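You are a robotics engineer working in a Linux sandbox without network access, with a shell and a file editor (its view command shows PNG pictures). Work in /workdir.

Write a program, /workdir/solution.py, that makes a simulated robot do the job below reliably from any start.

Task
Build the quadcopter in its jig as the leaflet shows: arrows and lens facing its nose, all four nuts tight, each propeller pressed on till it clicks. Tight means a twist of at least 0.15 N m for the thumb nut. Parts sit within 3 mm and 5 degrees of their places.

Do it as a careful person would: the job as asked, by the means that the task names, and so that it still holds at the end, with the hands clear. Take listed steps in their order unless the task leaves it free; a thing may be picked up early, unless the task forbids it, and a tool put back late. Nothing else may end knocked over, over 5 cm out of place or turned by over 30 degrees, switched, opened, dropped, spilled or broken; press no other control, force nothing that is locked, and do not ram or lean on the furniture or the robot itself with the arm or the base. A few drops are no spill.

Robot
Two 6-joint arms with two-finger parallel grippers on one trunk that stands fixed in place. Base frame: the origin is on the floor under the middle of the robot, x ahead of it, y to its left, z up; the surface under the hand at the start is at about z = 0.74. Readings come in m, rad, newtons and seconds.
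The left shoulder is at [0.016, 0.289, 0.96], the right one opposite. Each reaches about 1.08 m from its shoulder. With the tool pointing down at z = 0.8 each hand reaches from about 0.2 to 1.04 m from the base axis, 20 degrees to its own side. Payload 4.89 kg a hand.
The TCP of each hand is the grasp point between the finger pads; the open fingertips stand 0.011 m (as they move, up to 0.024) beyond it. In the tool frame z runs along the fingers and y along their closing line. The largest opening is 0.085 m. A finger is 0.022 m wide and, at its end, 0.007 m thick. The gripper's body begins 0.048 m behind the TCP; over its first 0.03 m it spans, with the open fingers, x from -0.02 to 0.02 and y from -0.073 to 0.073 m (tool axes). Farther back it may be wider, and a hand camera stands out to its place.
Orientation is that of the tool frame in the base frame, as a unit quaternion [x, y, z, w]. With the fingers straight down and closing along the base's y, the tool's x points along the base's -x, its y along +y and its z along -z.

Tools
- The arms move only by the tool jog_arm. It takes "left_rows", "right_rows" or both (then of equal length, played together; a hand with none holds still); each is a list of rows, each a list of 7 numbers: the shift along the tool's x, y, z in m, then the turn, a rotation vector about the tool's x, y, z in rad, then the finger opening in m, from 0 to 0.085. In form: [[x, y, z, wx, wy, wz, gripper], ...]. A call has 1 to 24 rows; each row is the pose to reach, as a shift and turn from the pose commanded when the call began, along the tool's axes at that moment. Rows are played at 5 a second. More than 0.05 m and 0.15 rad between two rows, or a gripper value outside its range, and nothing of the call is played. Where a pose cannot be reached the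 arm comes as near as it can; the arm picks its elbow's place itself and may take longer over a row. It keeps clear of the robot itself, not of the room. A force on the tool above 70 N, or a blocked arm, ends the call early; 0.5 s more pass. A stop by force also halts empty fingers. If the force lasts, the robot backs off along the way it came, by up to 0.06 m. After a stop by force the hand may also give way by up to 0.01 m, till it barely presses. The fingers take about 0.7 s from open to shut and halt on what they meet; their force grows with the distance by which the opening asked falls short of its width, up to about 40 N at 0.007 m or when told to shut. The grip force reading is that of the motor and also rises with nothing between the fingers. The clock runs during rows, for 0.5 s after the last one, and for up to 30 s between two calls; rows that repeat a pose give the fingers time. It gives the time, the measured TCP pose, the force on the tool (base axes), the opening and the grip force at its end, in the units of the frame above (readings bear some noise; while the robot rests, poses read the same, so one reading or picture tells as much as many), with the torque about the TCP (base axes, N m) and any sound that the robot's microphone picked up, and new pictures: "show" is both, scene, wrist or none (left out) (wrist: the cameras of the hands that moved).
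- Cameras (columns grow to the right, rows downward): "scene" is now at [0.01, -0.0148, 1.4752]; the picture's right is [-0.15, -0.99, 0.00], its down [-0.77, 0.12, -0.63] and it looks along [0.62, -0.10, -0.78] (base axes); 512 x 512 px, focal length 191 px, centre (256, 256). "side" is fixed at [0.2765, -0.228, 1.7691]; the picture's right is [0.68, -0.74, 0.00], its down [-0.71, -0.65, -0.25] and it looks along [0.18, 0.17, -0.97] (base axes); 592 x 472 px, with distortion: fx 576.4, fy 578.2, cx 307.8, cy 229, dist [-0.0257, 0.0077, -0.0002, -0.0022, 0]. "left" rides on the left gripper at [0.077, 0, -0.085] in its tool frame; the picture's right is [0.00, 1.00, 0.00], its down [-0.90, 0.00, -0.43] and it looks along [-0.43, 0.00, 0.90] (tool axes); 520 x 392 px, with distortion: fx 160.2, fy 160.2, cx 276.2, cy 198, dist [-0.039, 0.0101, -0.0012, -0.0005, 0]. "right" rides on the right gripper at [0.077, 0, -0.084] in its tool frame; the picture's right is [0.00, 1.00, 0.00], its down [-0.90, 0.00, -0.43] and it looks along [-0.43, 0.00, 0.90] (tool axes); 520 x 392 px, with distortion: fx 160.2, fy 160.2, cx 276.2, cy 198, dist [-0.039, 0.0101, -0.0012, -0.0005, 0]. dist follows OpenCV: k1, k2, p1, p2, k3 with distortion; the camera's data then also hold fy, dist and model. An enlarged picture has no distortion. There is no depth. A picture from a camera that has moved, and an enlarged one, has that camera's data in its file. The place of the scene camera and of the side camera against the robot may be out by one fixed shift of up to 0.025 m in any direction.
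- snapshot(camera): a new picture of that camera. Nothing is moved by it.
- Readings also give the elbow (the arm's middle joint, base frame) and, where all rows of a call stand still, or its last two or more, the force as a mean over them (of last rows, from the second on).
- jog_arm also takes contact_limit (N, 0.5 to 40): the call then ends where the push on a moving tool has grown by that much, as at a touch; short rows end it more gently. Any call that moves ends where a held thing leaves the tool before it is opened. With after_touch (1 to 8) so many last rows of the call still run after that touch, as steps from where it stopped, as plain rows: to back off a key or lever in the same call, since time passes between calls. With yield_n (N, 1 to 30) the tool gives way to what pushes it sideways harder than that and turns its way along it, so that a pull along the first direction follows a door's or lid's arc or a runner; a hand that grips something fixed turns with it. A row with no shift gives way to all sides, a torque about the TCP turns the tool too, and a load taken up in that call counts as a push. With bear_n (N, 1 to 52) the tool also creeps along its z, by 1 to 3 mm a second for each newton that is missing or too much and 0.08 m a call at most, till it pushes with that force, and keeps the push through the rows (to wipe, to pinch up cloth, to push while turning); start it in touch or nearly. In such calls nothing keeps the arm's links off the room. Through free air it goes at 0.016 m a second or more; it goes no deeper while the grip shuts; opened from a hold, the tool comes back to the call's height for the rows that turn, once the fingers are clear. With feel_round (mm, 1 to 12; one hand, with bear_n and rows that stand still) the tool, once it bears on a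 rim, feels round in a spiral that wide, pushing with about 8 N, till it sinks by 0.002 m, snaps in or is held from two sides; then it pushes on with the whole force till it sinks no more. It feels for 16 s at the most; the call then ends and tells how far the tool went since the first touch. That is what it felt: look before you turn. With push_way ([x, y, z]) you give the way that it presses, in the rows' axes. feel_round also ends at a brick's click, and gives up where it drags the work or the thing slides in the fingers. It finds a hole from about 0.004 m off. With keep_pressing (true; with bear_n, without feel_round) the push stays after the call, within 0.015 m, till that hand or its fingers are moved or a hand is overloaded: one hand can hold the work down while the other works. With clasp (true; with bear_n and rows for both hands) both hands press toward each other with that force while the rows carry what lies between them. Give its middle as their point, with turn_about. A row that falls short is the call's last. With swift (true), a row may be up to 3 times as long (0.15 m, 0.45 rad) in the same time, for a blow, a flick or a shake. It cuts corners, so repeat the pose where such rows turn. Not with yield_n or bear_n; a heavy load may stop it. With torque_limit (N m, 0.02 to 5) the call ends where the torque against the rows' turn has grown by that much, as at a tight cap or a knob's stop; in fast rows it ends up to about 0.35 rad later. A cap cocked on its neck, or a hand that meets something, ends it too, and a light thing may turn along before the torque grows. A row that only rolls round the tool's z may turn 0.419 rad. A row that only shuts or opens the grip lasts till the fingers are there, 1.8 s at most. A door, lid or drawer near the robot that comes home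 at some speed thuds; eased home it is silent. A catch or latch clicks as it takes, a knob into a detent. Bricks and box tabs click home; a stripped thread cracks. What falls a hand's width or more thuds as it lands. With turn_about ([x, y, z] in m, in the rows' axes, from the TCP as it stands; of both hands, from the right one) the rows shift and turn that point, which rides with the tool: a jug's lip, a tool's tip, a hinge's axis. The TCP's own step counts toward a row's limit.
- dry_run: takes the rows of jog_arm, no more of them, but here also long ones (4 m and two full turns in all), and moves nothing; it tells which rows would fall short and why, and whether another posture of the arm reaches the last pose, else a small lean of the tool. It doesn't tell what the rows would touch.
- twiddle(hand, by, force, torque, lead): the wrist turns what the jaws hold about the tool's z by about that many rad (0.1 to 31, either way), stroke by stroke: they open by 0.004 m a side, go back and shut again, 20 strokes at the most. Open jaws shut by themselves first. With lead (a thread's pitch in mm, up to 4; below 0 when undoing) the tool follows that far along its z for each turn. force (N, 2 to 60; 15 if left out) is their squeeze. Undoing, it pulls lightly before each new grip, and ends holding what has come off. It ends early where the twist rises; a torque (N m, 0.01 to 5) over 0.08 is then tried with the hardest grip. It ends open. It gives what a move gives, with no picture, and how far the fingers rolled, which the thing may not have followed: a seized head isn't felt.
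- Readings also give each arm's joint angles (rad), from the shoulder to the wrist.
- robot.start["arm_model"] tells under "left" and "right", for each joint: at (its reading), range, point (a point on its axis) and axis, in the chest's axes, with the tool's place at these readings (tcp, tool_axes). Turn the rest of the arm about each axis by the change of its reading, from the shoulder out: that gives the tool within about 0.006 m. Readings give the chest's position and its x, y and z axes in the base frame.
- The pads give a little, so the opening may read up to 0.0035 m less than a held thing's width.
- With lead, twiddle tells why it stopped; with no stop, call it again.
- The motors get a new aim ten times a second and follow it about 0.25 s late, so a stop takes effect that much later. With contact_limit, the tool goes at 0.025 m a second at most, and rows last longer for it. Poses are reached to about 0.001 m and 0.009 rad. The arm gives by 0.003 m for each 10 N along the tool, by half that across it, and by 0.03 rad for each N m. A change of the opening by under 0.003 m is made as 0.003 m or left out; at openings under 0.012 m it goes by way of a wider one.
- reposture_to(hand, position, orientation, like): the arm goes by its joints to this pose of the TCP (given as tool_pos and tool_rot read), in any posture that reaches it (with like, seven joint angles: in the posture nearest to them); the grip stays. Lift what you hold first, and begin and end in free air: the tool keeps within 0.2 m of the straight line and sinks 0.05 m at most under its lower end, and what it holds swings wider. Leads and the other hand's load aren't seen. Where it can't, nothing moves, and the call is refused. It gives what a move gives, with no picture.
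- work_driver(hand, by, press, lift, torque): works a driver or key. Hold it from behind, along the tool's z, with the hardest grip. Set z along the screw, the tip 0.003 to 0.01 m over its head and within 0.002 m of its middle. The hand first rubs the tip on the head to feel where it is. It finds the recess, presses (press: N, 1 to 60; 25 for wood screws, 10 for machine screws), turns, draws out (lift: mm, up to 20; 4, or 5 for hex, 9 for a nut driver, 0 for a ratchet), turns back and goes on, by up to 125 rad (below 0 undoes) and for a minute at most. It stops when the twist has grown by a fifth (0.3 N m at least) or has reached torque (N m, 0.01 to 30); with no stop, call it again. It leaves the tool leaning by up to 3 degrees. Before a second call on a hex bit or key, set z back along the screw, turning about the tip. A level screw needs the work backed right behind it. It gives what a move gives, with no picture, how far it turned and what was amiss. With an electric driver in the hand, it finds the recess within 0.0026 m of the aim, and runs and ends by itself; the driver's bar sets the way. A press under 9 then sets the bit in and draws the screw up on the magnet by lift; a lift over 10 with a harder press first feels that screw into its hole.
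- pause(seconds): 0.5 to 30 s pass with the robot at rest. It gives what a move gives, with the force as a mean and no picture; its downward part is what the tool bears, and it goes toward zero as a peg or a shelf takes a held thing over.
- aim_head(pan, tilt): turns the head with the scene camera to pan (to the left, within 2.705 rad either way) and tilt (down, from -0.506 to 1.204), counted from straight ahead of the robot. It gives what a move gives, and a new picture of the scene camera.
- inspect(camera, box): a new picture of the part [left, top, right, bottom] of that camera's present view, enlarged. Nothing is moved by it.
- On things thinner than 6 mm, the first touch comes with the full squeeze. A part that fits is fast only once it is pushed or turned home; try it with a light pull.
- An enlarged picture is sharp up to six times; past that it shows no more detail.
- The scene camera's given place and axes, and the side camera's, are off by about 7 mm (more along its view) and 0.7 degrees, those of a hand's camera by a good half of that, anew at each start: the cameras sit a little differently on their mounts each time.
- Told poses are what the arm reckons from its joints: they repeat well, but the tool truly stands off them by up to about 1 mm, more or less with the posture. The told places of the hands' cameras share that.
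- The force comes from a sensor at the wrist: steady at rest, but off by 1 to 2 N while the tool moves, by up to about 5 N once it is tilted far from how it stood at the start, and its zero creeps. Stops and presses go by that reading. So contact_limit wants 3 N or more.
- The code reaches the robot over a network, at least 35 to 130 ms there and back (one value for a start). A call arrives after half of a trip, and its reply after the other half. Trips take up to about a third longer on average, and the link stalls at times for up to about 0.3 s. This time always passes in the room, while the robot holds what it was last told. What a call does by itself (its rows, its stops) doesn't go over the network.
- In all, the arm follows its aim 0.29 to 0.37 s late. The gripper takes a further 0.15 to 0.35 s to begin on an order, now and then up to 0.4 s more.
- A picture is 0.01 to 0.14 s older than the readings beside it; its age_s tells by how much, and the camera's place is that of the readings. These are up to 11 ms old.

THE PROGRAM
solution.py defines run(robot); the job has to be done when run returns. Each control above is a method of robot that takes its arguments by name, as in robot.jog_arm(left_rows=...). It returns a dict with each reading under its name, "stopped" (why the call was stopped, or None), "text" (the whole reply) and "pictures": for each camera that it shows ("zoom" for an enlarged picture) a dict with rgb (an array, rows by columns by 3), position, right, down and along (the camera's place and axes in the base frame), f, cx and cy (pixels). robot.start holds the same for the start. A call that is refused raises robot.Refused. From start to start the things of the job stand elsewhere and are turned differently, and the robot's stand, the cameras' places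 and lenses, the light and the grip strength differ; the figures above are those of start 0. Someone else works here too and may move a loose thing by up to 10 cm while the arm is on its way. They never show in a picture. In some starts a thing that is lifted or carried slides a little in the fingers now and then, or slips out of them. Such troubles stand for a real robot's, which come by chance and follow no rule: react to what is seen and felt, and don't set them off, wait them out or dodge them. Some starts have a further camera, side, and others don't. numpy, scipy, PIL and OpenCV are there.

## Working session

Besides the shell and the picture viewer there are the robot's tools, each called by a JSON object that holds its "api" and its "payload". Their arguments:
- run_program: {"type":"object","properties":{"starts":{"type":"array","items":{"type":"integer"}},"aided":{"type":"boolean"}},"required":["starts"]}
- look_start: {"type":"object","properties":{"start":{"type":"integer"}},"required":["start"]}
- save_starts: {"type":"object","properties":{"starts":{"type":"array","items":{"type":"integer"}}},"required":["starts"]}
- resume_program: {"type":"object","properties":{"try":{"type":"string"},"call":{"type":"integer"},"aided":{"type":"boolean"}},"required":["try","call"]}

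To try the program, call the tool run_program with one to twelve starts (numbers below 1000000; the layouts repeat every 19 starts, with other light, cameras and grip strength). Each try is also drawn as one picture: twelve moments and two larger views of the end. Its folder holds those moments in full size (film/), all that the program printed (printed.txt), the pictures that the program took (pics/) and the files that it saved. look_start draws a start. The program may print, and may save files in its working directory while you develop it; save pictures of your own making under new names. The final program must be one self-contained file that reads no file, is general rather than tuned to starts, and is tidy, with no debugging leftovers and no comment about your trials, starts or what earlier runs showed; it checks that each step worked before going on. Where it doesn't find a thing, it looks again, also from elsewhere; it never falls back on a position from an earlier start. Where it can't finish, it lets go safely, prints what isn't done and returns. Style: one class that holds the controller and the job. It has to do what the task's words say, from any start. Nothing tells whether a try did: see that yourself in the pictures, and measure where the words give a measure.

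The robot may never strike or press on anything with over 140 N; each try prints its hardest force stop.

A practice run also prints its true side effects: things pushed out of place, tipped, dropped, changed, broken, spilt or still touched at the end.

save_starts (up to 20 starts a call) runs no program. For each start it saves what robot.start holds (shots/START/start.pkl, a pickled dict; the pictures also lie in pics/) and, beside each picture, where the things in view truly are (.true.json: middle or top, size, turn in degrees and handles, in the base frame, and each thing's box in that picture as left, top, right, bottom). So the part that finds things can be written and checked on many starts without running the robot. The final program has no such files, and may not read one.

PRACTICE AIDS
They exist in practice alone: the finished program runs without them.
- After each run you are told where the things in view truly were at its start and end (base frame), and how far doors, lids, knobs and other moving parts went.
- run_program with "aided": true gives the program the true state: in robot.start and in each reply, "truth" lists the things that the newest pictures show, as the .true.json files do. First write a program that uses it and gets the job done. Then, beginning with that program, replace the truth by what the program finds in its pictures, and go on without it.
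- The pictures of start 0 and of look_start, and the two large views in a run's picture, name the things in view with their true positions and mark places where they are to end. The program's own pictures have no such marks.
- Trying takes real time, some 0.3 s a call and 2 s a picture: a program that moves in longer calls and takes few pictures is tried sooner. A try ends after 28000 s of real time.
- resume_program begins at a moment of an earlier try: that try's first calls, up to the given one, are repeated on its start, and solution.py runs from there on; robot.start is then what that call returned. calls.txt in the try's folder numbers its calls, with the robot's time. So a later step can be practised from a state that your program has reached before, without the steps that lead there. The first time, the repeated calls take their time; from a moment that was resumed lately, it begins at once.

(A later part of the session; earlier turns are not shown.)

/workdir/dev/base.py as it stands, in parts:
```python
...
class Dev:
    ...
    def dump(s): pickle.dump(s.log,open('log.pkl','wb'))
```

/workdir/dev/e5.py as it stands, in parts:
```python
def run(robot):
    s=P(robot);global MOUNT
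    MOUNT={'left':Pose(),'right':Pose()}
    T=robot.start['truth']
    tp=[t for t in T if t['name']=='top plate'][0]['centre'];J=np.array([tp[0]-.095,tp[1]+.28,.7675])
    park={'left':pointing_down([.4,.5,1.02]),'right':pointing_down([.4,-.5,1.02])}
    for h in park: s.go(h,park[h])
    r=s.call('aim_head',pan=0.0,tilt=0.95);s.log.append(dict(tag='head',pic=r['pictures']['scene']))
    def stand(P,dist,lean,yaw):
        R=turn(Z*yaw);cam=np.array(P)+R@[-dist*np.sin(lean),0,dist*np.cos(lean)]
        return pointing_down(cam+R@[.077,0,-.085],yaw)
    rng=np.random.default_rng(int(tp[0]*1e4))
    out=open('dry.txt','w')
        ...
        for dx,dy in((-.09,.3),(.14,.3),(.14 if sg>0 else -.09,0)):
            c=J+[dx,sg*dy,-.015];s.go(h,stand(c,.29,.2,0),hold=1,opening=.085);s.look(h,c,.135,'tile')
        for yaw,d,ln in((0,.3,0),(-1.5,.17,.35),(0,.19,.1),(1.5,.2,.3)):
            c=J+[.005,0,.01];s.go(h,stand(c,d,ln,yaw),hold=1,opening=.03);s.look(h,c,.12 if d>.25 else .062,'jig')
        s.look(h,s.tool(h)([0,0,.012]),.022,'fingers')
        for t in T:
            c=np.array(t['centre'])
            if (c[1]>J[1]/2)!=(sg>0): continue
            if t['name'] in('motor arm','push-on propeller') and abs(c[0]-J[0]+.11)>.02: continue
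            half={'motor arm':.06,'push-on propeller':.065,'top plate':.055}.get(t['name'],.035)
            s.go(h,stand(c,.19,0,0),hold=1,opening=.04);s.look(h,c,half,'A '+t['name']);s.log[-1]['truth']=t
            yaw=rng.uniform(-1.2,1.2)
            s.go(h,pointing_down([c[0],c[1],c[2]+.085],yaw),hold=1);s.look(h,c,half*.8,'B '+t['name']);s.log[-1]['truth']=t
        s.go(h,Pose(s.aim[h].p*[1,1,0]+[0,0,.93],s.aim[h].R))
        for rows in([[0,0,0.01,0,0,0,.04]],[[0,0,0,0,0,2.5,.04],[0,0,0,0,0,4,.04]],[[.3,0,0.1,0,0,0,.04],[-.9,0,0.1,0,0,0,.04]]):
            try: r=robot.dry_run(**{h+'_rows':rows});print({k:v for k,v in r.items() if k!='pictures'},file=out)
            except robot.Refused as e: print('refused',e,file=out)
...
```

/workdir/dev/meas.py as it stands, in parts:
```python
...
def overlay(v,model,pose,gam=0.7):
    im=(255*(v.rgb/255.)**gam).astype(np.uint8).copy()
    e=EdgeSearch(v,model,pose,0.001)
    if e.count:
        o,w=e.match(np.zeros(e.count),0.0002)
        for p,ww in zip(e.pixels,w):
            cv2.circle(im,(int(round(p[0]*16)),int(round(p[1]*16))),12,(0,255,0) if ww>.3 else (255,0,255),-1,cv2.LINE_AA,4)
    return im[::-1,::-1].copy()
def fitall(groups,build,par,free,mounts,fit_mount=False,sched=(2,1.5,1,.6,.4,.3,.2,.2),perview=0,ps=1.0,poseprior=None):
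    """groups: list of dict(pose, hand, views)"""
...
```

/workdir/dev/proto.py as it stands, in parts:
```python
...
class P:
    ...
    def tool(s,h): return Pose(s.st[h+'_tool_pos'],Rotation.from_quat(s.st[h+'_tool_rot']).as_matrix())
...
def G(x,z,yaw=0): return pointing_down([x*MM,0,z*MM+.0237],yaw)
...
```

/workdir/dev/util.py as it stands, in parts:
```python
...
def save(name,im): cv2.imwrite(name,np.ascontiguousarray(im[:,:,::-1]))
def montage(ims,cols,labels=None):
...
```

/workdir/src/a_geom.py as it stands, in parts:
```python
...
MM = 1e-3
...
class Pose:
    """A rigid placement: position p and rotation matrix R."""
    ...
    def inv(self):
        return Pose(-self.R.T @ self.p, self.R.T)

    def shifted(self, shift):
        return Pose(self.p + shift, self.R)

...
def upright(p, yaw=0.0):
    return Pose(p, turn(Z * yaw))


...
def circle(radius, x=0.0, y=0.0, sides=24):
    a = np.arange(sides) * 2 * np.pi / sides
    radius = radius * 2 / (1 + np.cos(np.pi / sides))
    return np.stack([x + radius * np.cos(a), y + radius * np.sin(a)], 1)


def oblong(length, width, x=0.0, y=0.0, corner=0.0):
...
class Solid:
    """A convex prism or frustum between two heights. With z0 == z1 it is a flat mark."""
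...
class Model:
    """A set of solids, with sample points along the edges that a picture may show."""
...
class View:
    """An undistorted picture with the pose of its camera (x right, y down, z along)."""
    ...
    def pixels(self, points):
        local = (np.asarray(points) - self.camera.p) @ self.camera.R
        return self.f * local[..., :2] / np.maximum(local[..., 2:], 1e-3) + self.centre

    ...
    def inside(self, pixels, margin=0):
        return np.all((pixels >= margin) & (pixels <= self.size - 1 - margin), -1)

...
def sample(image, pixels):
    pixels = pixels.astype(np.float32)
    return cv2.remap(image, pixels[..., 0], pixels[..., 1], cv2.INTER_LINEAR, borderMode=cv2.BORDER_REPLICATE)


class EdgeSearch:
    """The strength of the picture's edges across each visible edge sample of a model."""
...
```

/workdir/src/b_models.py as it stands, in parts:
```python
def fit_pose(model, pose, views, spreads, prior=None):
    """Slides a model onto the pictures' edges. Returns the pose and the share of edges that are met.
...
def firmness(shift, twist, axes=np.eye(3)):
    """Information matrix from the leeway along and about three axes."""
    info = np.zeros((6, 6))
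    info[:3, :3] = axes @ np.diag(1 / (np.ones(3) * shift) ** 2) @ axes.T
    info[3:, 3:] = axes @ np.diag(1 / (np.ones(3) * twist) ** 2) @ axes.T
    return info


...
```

```bash
cd /workdir; cat > dev/fing.py <<'E'
from cal9 import *
C=pickle.load(open('/workdir/dev/cal9.pkl','rb'))
def finger_model(w,tip=23.2,hw=11,t=7):
    return Model([Solid(oblong(2*hw,t,0,sg*(w/2+t/2)),tip-30,tip,'',edges='ts') for sg in(1,-1)]+[Solid(oblong(15,7,0,sg*(w/2+10.5)),tip-30,tip-6,'',edges='') for sg in(1,-1)])
if __name__=='__main__':
  ims=[]
  for s,h in((20,'right'),(23,'left'),(22,'right'),(25,'left')):
    D=pickle.load(open(f'/workdir/runs/009_start{s}/data.pkl','rb'))
    e=[e for e in D['log'] if e['tag']=='fingers' and e['hand']==h][0]
    mp,mR,jp,jR=C[s,h];v=View(e['pic'],Pose(mp,mR));v.camera=v.camera.shifted(Z*(.7675-jp[2]))
    m=finger_model(e['width']*1e3);tool=Pose(e['pos'],e['rot'])
    im=(255*(v.rgb/255.)**.5).astype(np.uint8).copy()
    es=EdgeSearch(v,m,tool,.001)
    for p in es.pixels: cv2.circle(im,(int(p[0]*16),int(p[1]*16)),12,(255,0,0),-1,cv2.LINE_AA,4)
    ims.append(cv2.resize(im[::-1,::-1],None,fx=1.5,fy=1.5));print(e['width'])
  save('/workdir/view/m.png',montage(ims,2))
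E
cd dev; python fing.py
```

```text
0.0299
0.03
0.0299
0.0304
```

View /workdir/view/m.png

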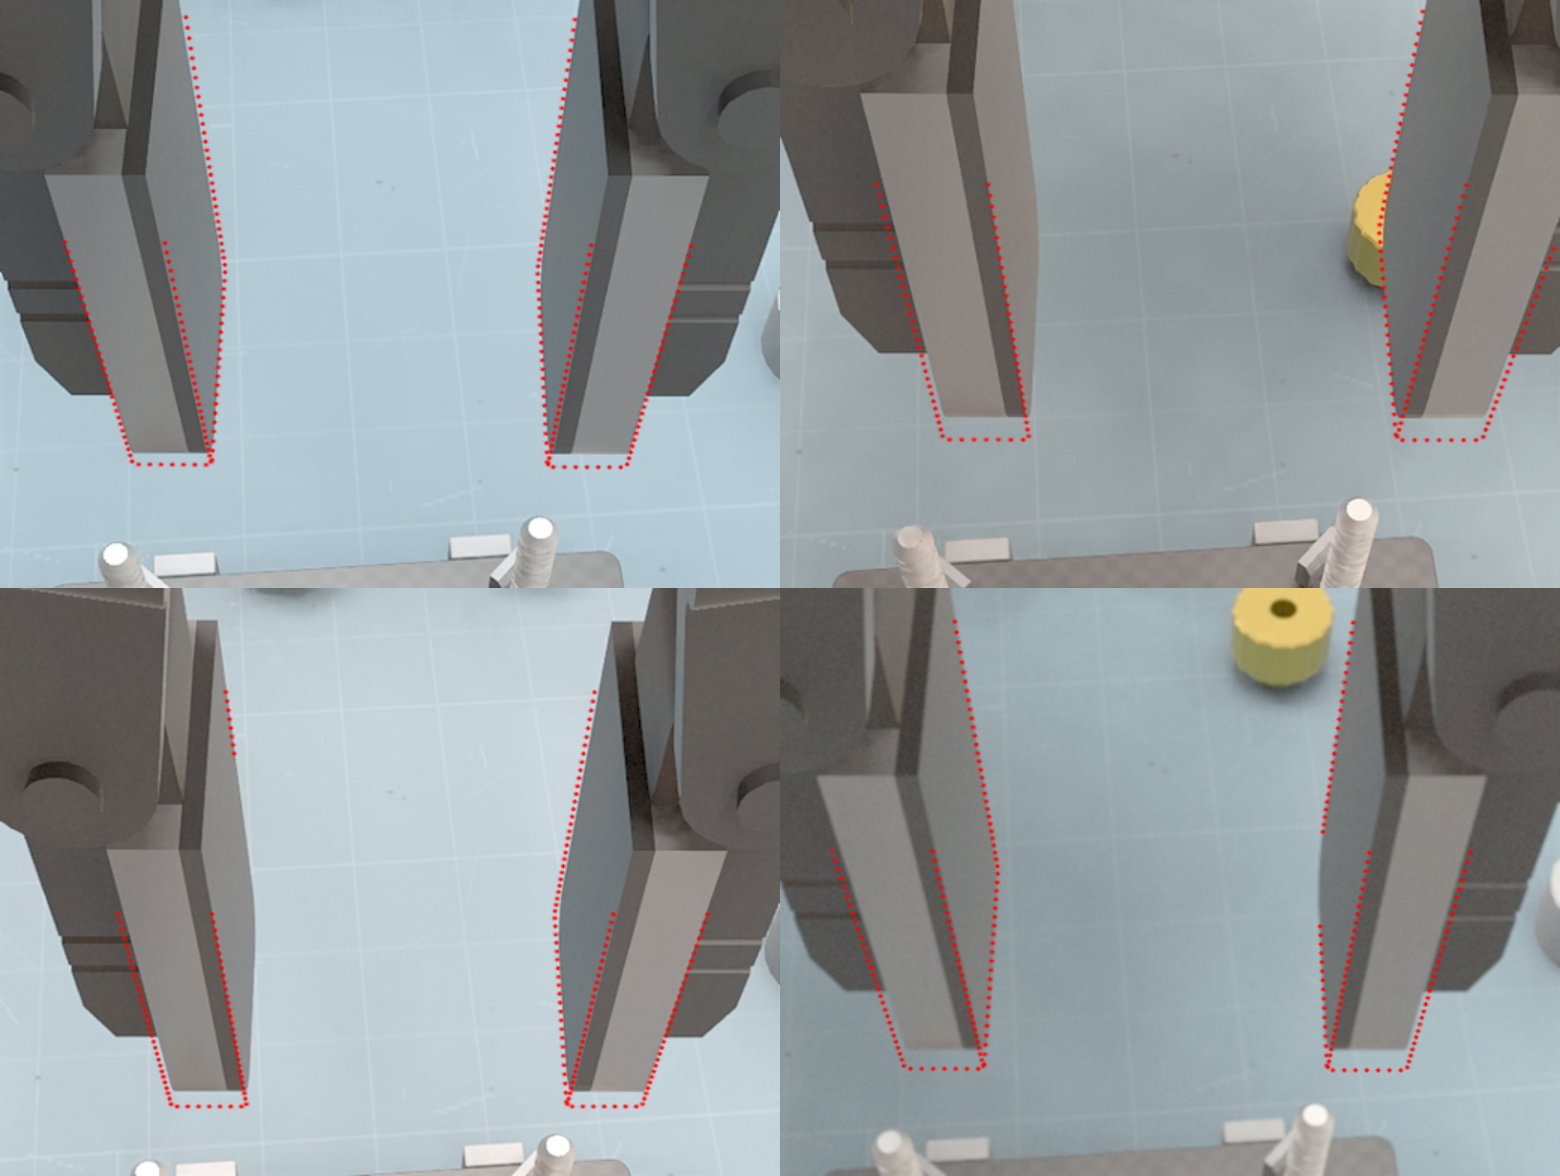

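```bash
cd /workdir/dev; cat > fing2.py <<'E'
from cal9 import *
C=pickle.load(open('/workdir/dev/cal9.pkl','rb'))
def finger_model(w,tip=20.5,hw=11,t=7,top=-17):
    return Model([Solid(oblong(2*hw,t,0,sg*(w/2+t/2)),top,tip,'',edges='tsb') for sg in(1,-1)])
R=[]
for s in (20,22,23,25,26,27,30,31,32,34,36,37):
  D=pickle.load(open(f'/workdir/runs/009_start{s}/data.pkl','rb'))
  for h in('right','left'):
    e=[e for e in D['log'] if e['tag']=='fingers' and e['hand']==h][0]
    mp,mR,jp,jR=C[s,h];v=View(e['pic'],Pose(mp,mR));v.camera=v.camera.shifted(Z*(.7675-jp[2]))
    m=finger_model(e['width']*1e3);tool=Pose(e['pos'],e['rot'])
    p,sup=fit_pose(m,tool,[v],(1.5,1,.6,.3,.2),(tool,firmness(.002,.001)))
    d=tool.inv()@p
    p2,sup2=fit_pose(m,tool,[v],(1.5,1,.6,.3,.2),(tool,firmness([.0001,.001,.003],.0005,tool.R)))
    R.append(np.r_[d.p*1e3,sup,(tool.inv()@p2).p*1e3,sup2]);print(s,h[0],R[-1])
R=np.array(R);print(R.mean(0),R.std(0))
E
python fing2.py
```

```text
20 r [0.11 0.   2.32 0.59 0.04 0.   2.21 0.58]
20 l [-1.15 -0.03  3.22  0.64 -0.5   0.01  2.68  0.59]
22 r [ 0.29 -0.19  3.02  0.58  0.11 -0.21  3.2   0.56]
22 l [-0.08  0.32  4.6   0.62 -0.01  0.31  4.55  0.61]
23 r [ 0.41 -0.08  2.86  0.61  0.16 -0.07  3.1   0.6 ]
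23 l [-0.69 -0.16  0.34  0.6  -0.17 -0.09 -0.3   0.57]
25 r [-0.05  0.27  3.34  0.63 -0.01  0.28  3.3   0.63]
25 l [-0.97 -0.07  3.16  0.61 -0.18 -0.08  3.31  0.6 ]
26 r [-0.34 -0.03  1.65  0.59 -0.12 -0.03  1.55  0.59]
26 l [-0.99  0.36  3.71  0.62 -0.32  0.35  3.65  0.58]
27 r [-1.07  0.14  2.44  0.55 -0.16  0.17  2.34  0.52]
27 l [-0.64 -0.05  2.43  0.55 -0.2  -0.05  2.44  0.55]
30 r [-1.12 -0.48  2.83  0.61 -0.34 -0.49  3.04  0.59]
30 l [-0.16  0.35  0.62  0.59 -0.07  0.35  0.48  0.6 ]
31 r [-0.55 -0.39  2.41  0.63 -0.14 -0.39  2.21  0.62]
31 l [-0.44  0.03  1.33  0.53 -0.12  0.02  1.73  0.53]
32 r [0.3  0.23 2.13 0.53 0.15 0.24 2.27 0.51]
32 l [-0.62 -0.58  1.26  0.51 -0.07 -0.58  1.52  0.53]
34 r [-1.19 -0.7   2.37  0.57 -0.2  -0.66  2.21  0.54]
34 l [-0.53  0.14  2.52  0.57 -0.21  0.13  1.08  0.52]
36 r [-0.66 -0.35  1.2   0.57 -0.21 -0.34  0.8   0.54]
36 l [-0.28  0.28  2.71  0.6  -0.08  0.29  2.84  0.61]
37 r [0.11 0.16 3.53 0.64 0.05 0.17 3.61 0.64]
37 l [-0.69  0.38  3.27  0.6  -0.22  0.33  2.84  0.58]
[-0.46 -0.02  2.47  0.59 -0.12 -0.02  2.36  0.57] [0.48 0.3  0.99 0.03 0.15 0.29 1.09 0.04]
```

```bash
cd /workdir/dev; cat > fing3.py <<'E'
from cal9 import *
from meas import fitall,overlay
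C=pickle.load(open('/workdir/dev/cal9.pkl','rb'))
def build(tip=22,front=11,back=-11,t=7,top=-15,w=30):
    return Model([Solid(oblong(front-back,t,(front+back)/2,sg*(w/2+t/2)),top,tip,'',edges='tsb') for sg in(1,-1)],0.73)
R=[];ims=[]
import io,contextlib
for s in (20,22,23,25,26,27,30,31,32,34,36,37):
  D=pickle.load(open(f'/workdir/runs/009_start{s}/data.pkl','rb'))
  for h in('right','left'):
    e=[e for e in D['log'] if e['tag']=='fingers' and e['hand']==h][0]
    mp,mR,jp,jR=C[s,h];v=View(e['pic'],Pose(mp,mR));v.told=v.camera.shifted(Z*(.7675-jp[2]))
    tool=Pose(e['pos'],e['rot']);g=dict(pose=tool,hand=h,views=[v])
    with contextlib.redirect_stdout(io.StringIO()):
        par=fitall([g],build,dict(tip=21,front=11,back=-11,t=7,top=-15.5,w=e['width']*1e3),['tip','top','w','t'],{h:Pose()},ps=3,poseprior=[1e-6,.001,1e-6]+[1e-5]*3,sched=(1.5,1,.6,.4,.3,.2))
    R.append([par[k] for k in('tip','top','w','t')]+[e['width']*1e3]);print(s,h[0],np.array(R[-1]))
    if len(ims)<4: ims.append(overlay(v,build(**par),g['pose'],.5))
R=np.array(R);print(R.mean(0),R.std(0))
save('/workdir/view/m.png',montage(ims,2))
E
python fing3.py
```

```text
20 r [ 22.38 -12.38  30.65   6.77  29.9 ]
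20 l [ 19.25 -14.6   30.16   6.57  30.4 ]
22 r [ 17.77 -15.38  29.49   6.43  29.9 ]
22 l [ 21.5  -12.58  31.04   6.27  30.4 ]
23 r [ 18.23 -15.15  29.28   6.48  29.6 ]
23 l [ 19.64 -13.94  29.98   6.53  30.  ]
25 r [26.99 -9.36 32.05  7.1  30.4 ]
25 l [ 17.71 -15.35  29.71   6.4   30.4 ]
26 r [ 16.79 -16.08  28.82   6.38  29.5 ]
26 l [28.09 -8.31 32.31  7.16 30.5 ]
27 r [ 22.76 -12.17  31.21   6.77  30.4 ]
27 l [ 20.41 -13.69  29.71   6.62  29.6 ]
30 r [ 11.84 -19.45  27.83   6.03  30.4 ]
30 l [28.15 -8.87 31.66  7.23 29.6 ]
31 r [ 14.73 -17.37  28.92   6.19  30.4 ]
31 l [ 21.4  -12.98  30.51   6.69  30.  ]
32 r [ 23.03 -11.86  31.4    6.79  30.2 ]
32 l [  9.07 -21.4   26.91   5.92  29.5 ]
34 r [  9.78 -20.9   27.12   5.93  30.  ]
34 l [ 23.18 -11.77  30.96   6.79  30.  ]
36 r [ 14.98 -17.31  28.19   6.21  29.5 ]
36 l [ 25.46 -10.38  31.46   7.02  30.  ]
37 r [ 23.78 -11.44  30.9    6.83  29.9 ]
37 l [30.19 -7.31 33.1   7.37 30.4 ]
[ 20.3  -13.75  30.14   6.6   30.04] [5.52 3.68 1.58 0.39 0.34]
```

View /workdir/view/m.png

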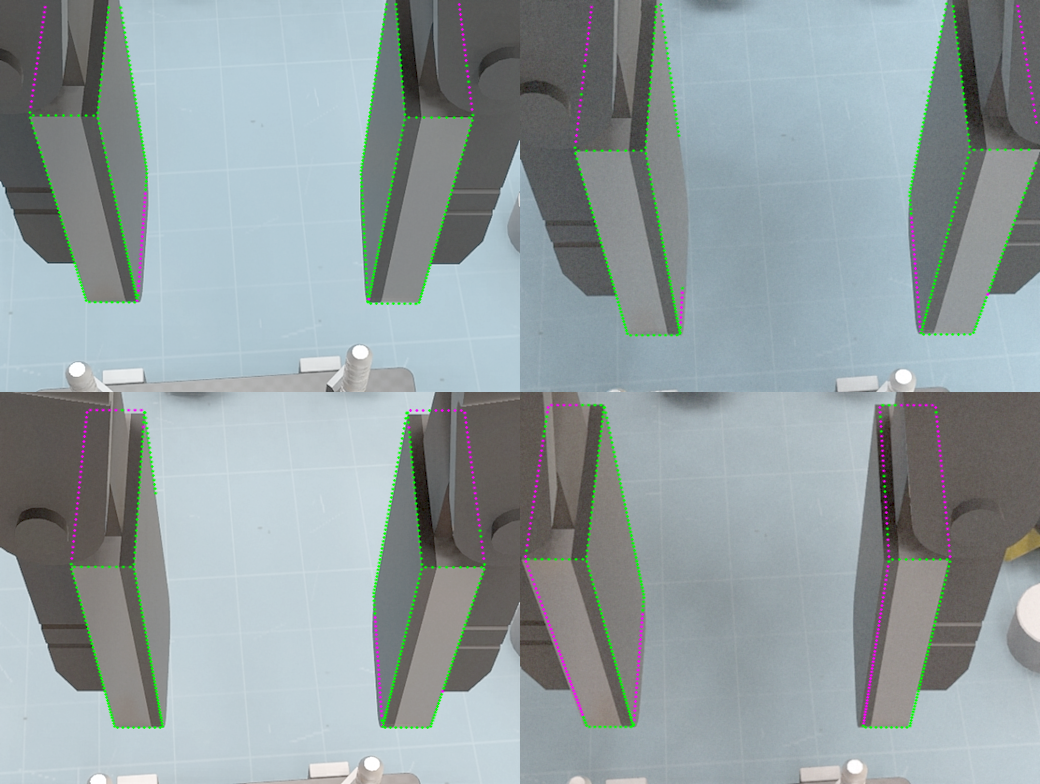

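```bash
cd /workdir/dev; sed -i 's/poseprior=\[1e-6,.001,1e-6\]/poseprior=[.0003,1e-6,1e-6]/; s/;print(s,h\[0\],np.array(R\[-1\]))//' fing3.py; sed -i 's/print(R.mean(0),R.std(0))/print(R[:,0],R[:,1],R[:,2]-R[:,4],R.mean(0),R.std(0),sep="\\n")/' fing3.py; python fing3.py
```

```text
[21.27 18.69 20.36 21.7  20.6  19.91 20.56 19.94 20.68 20.5  19.57 20.5  20.68 20.75 20.15 20.66 19.13 19.46 19.82 20.58 20.61 20.79 20.96 19.49]
[-13.1  -14.96 -13.59 -12.41 -13.6  -13.77 -13.66 -13.89 -13.5  -13.33 -14.34 -13.64 -13.55 -13.55 -13.88 -13.46 -14.5  -14.3  -14.12 -13.49 -13.6  -13.43 -13.25 -14.42]
[ 0.46 -0.39  0.23  0.16  0.28  0.06  0.05 -0.11  0.34 -0.12 -0.02  0.13 -0.09  0.29  0.13  0.31  0.17  0.23 -0.01  0.24  0.19  0.23  0.25 -0.12]
[ 20.31 -13.72  30.16   6.61  30.04]
[0.68 0.52 0.25 0.05 0.34]
```

```bash
cd /workdir/dev
cat > ds.py <<'E'
import pickle,numpy as np
STARTS=(20,22,23,25,26,27,30,31,32,34,36,37)
_C=pickle.load(open('/workdir/dev/cal9.pkl','rb'))
def load(s,G):
    """adds mount / jig to the dataset"""
    Pose=G['Pose'];D=pickle.load(open(f'/workdir/runs/009_start{s}/data.pkl','rb'));D['mount']={};D['jig']={}
    for h in('left','right'):
        mp,mR,jp,jR=_C[s,h];e=[e for e in D['log'] if e['tag']=='jig' and e['hand']==h][0]
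        R=np.stack([e['pic'][k] for k in('right','down','along')],1)
        D['mount'][h]=Pose(mp+R.T@np.array([0,0,.7675-jp[2]]),mR);D['jig'][h]=Pose([jp[0],jp[1],.7675],jR)
    return D
E
cat > col.py <<'E'
from cal9 import *
import ds
from collections import defaultdict
S=defaultdict(list);mats={}
rng=np.random.default_rng(0)
def px(v,P):
    u=v.pixels(P);u=u[v.inside(u,2)]
    if not len(u): return np.zeros((0,3))
    return sample(cv2.GaussianBlur(v.rgb,(0,0),1),u[None])[0].astype(float)
def ring(r0,r1,z,n=60):
    a=rng.uniform(0,6.283,n);r=rng.uniform(r0,r1,n);return np.c_[r*np.cos(a),r*np.sin(a),np.broadcast_to(z,n)]*MM
for s in ds.STARTS:
    D=ds.load(s,globals());J=D['J'];g={}
    for h in('left','right'):
        c=np.concatenate([px(View(e['pic'],D['mount'][h]),J+ring(70,125,-13.5,400)) for e in D['log'] if e['tag']=='jig' and e['hand']==h][:1])
        m=np.median(c,0);mats[s,h]=m;g[h]=m
    for e in D['log']:
        if 'hand' not in e: continue
        h=e['hand'];v=View(e['pic'],D['mount'][h]);add=lambda k,c:S[k].append(np.c_[c,np.tile(g[h],(len(c),1))])
        if e['tag']=='tile':
            for k,P in(('mat',J+np.c_[rng.uniform(-.14,.12,150),rng.choice([-1,1],150)*rng.uniform(.06,.17,150),np.full(150,-.0135)]),('wood',J+np.c_[rng.uniform(-.14,.16,150),rng.choice([-1,1],150)*rng.uniform(.35,.41,150),np.full(150,-.0275)])): add(k,px(v,P))
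            add('grey',px(v,J+ring(34,40,0,30)))
        t=e.get('truth')
        if t and t['tilt']==0:
            c=np.array(t['centre']);c[2]=t['foot_top_z'][0];n=t['name'];P=upright(c,np.radians(t['yaw']+90))
            to=v.camera.p-c;a=np.arctan2(to[1],to[0])+rng.uniform(-1,1,40);side=lambda r,z0,z1:c+np.c_[r*np.cos(a),r*np.sin(a),rng.uniform(z0,z1,40)]*MM
            B=e['tag'][0]=='B'
            if n=='spacer sleeve':
                add('red',px(v,c+ring(4.3,5.3,25,30)))
                if B: add('red',px(v,side(6.5,4,22)))
            if n=='thumb nut':
                add('brass',px(v,c+ring(4.5,8,14)))
                if B: add('brass_side',px(v,side(9.6,6,12)))
            if n=='speed controller': add('green',px(v,c+ring(16,17,8.7)))
            if n=='flight controller': add('blue',px(v,c+ring(14.5,15,8.7)))
            if n=='flight camera':
                add('yellow',px(v,c+ring(0,4,26)))
                if B: add('yellow',px(v,side(9,8,20)))
            if n=='top plate': add('grey',px(v,c+ring(18,30,3)))
            if n=='push-on propeller':
                q=px(v,c+np.c_[rng.uniform(-3,3,60),rng.uniform(-45,45,60),np.full(60,9)]*MM);add('orange' if np.median(q[:,0]/q[:,1])>1 else 'lime',q)
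S={k:np.concatenate(v) for k,v in S.items()};pickle.dump(S,open('col.pkl','wb'))
M=np.array(list(mats.values()));print(np.log(M[:,0]/M[:,1]),np.log(M[:,2]/M[:,1]),M[:,1],np.median(M,0),sep='\n')
import matplotlib;matplotlib.use('Agg');import matplotlib.pyplot as plt
f,ax=plt.subplots(1,2,figsize=(18,9));ref=np.median(M,0)
for k,c in S.items():
    for a,wb in zip(ax,(0,1)):
        rgb=c[:,:3]+3
        if wb: rgb=rgb*ref/c[:,3:]
        n=rgb/rgb.sum(1,keepdims=True)
        a.scatter(n[:,0],n[:,2],s=2,c={'mat':'c','wood':'tan','grey':'grey','brass':'gold','brass_side':'olive','yellow':'m','green':'darkgreen'}.get(k,k),label=k);a.grid(True)
ax[0].legend();plt.tight_layout();plt.savefig('/workdir/view/m.png',dpi=85)
E
python col.py
```

```text
[-0.25 -0.23 -0.14 -0.15 -0.14 -0.13 -0.19 -0.19 -0.13 -0.15 -0.17 -0.13 -0.16 -0.17 -0.19 -0.17 -0.08 -0.18 -0.16 -0.2  -0.27 -0.29 -0.16 -0.18]
[0.12 0.1  0.06 0.06 0.02 0.05 0.07 0.07 0.03 0.01 0.03 0.02 0.03 0.03 0.09 0.05 0.01 0.08 0.04 0.09 0.12 0.14 0.06 0.07]
[121.  163.5 120.  140.  121.  179.  110.  155.  116.  142.  114.  133.  104.  142.  103.5 131.  101.  164.  119.5 146.  122.  145.  104.  137. ]
[106.5  126.5  137.25]Traceback (most recent call last):
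  File "/workdir/dev/col.py", line 44, in <module>
    import matplotlib;matplotlib.use('Agg');import matplotlib.pyplot as plt
    ^^^^^^^^^^^^^^^^^
ModuleNotFoundError: No module named 'matplotlib'
```

```bash
cd /workdir/dev; cat > col2.py <<'E'
from util import *
S=pickle.load(open('col.pkl','rb'));ref=np.array([106.5,126.5,137.25])
COL=dict(mat=(0,200,255),wood=(200,150,100),grey=(128,128,128),brass=(255,200,0),brass_side=(128,128,0),yellow=(255,0,255),green=(0,100,0),red=(255,0,0),blue=(0,0,255),lime=(0,255,0),orange=(255,128,0))
ims=[]
for wb in(0,1):
    im=np.full((900,900,3),255,np.uint8)
    f=lambda r,b:(np.int32((r+1)*340),np.int32(900-(b+1.8)*330))
    for g in np.arange(-2,2,.2):
        x,y=f(g,g);cv2.line(im,(x,0),(x,899),(220,220,220));cv2.line(im,(0,y),(899,y),(220,220,220));cv2.putText(im,'%.1f'%g,(x-12,890),0,.4,(0,0,0));cv2.putText(im,'%.1f'%g,(2,y),0,.4,(0,0,0))
    for k,c in S.items():
        rgb=c[:,:3]+6
        if wb: rgb=rgb*ref/c[:,3:]
        x,y=f(np.log(rgb[:,0]/rgb[:,1]),np.log(rgb[:,2]/rgb[:,1]))
        for a,b in zip(x,y): cv2.circle(im,(int(a),int(b)),1,COL[k],-1)
    ims.append(im)
save('/workdir/view/m.png',np.hstack(ims))
E
python col2.py
```

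```text
(no output)
```

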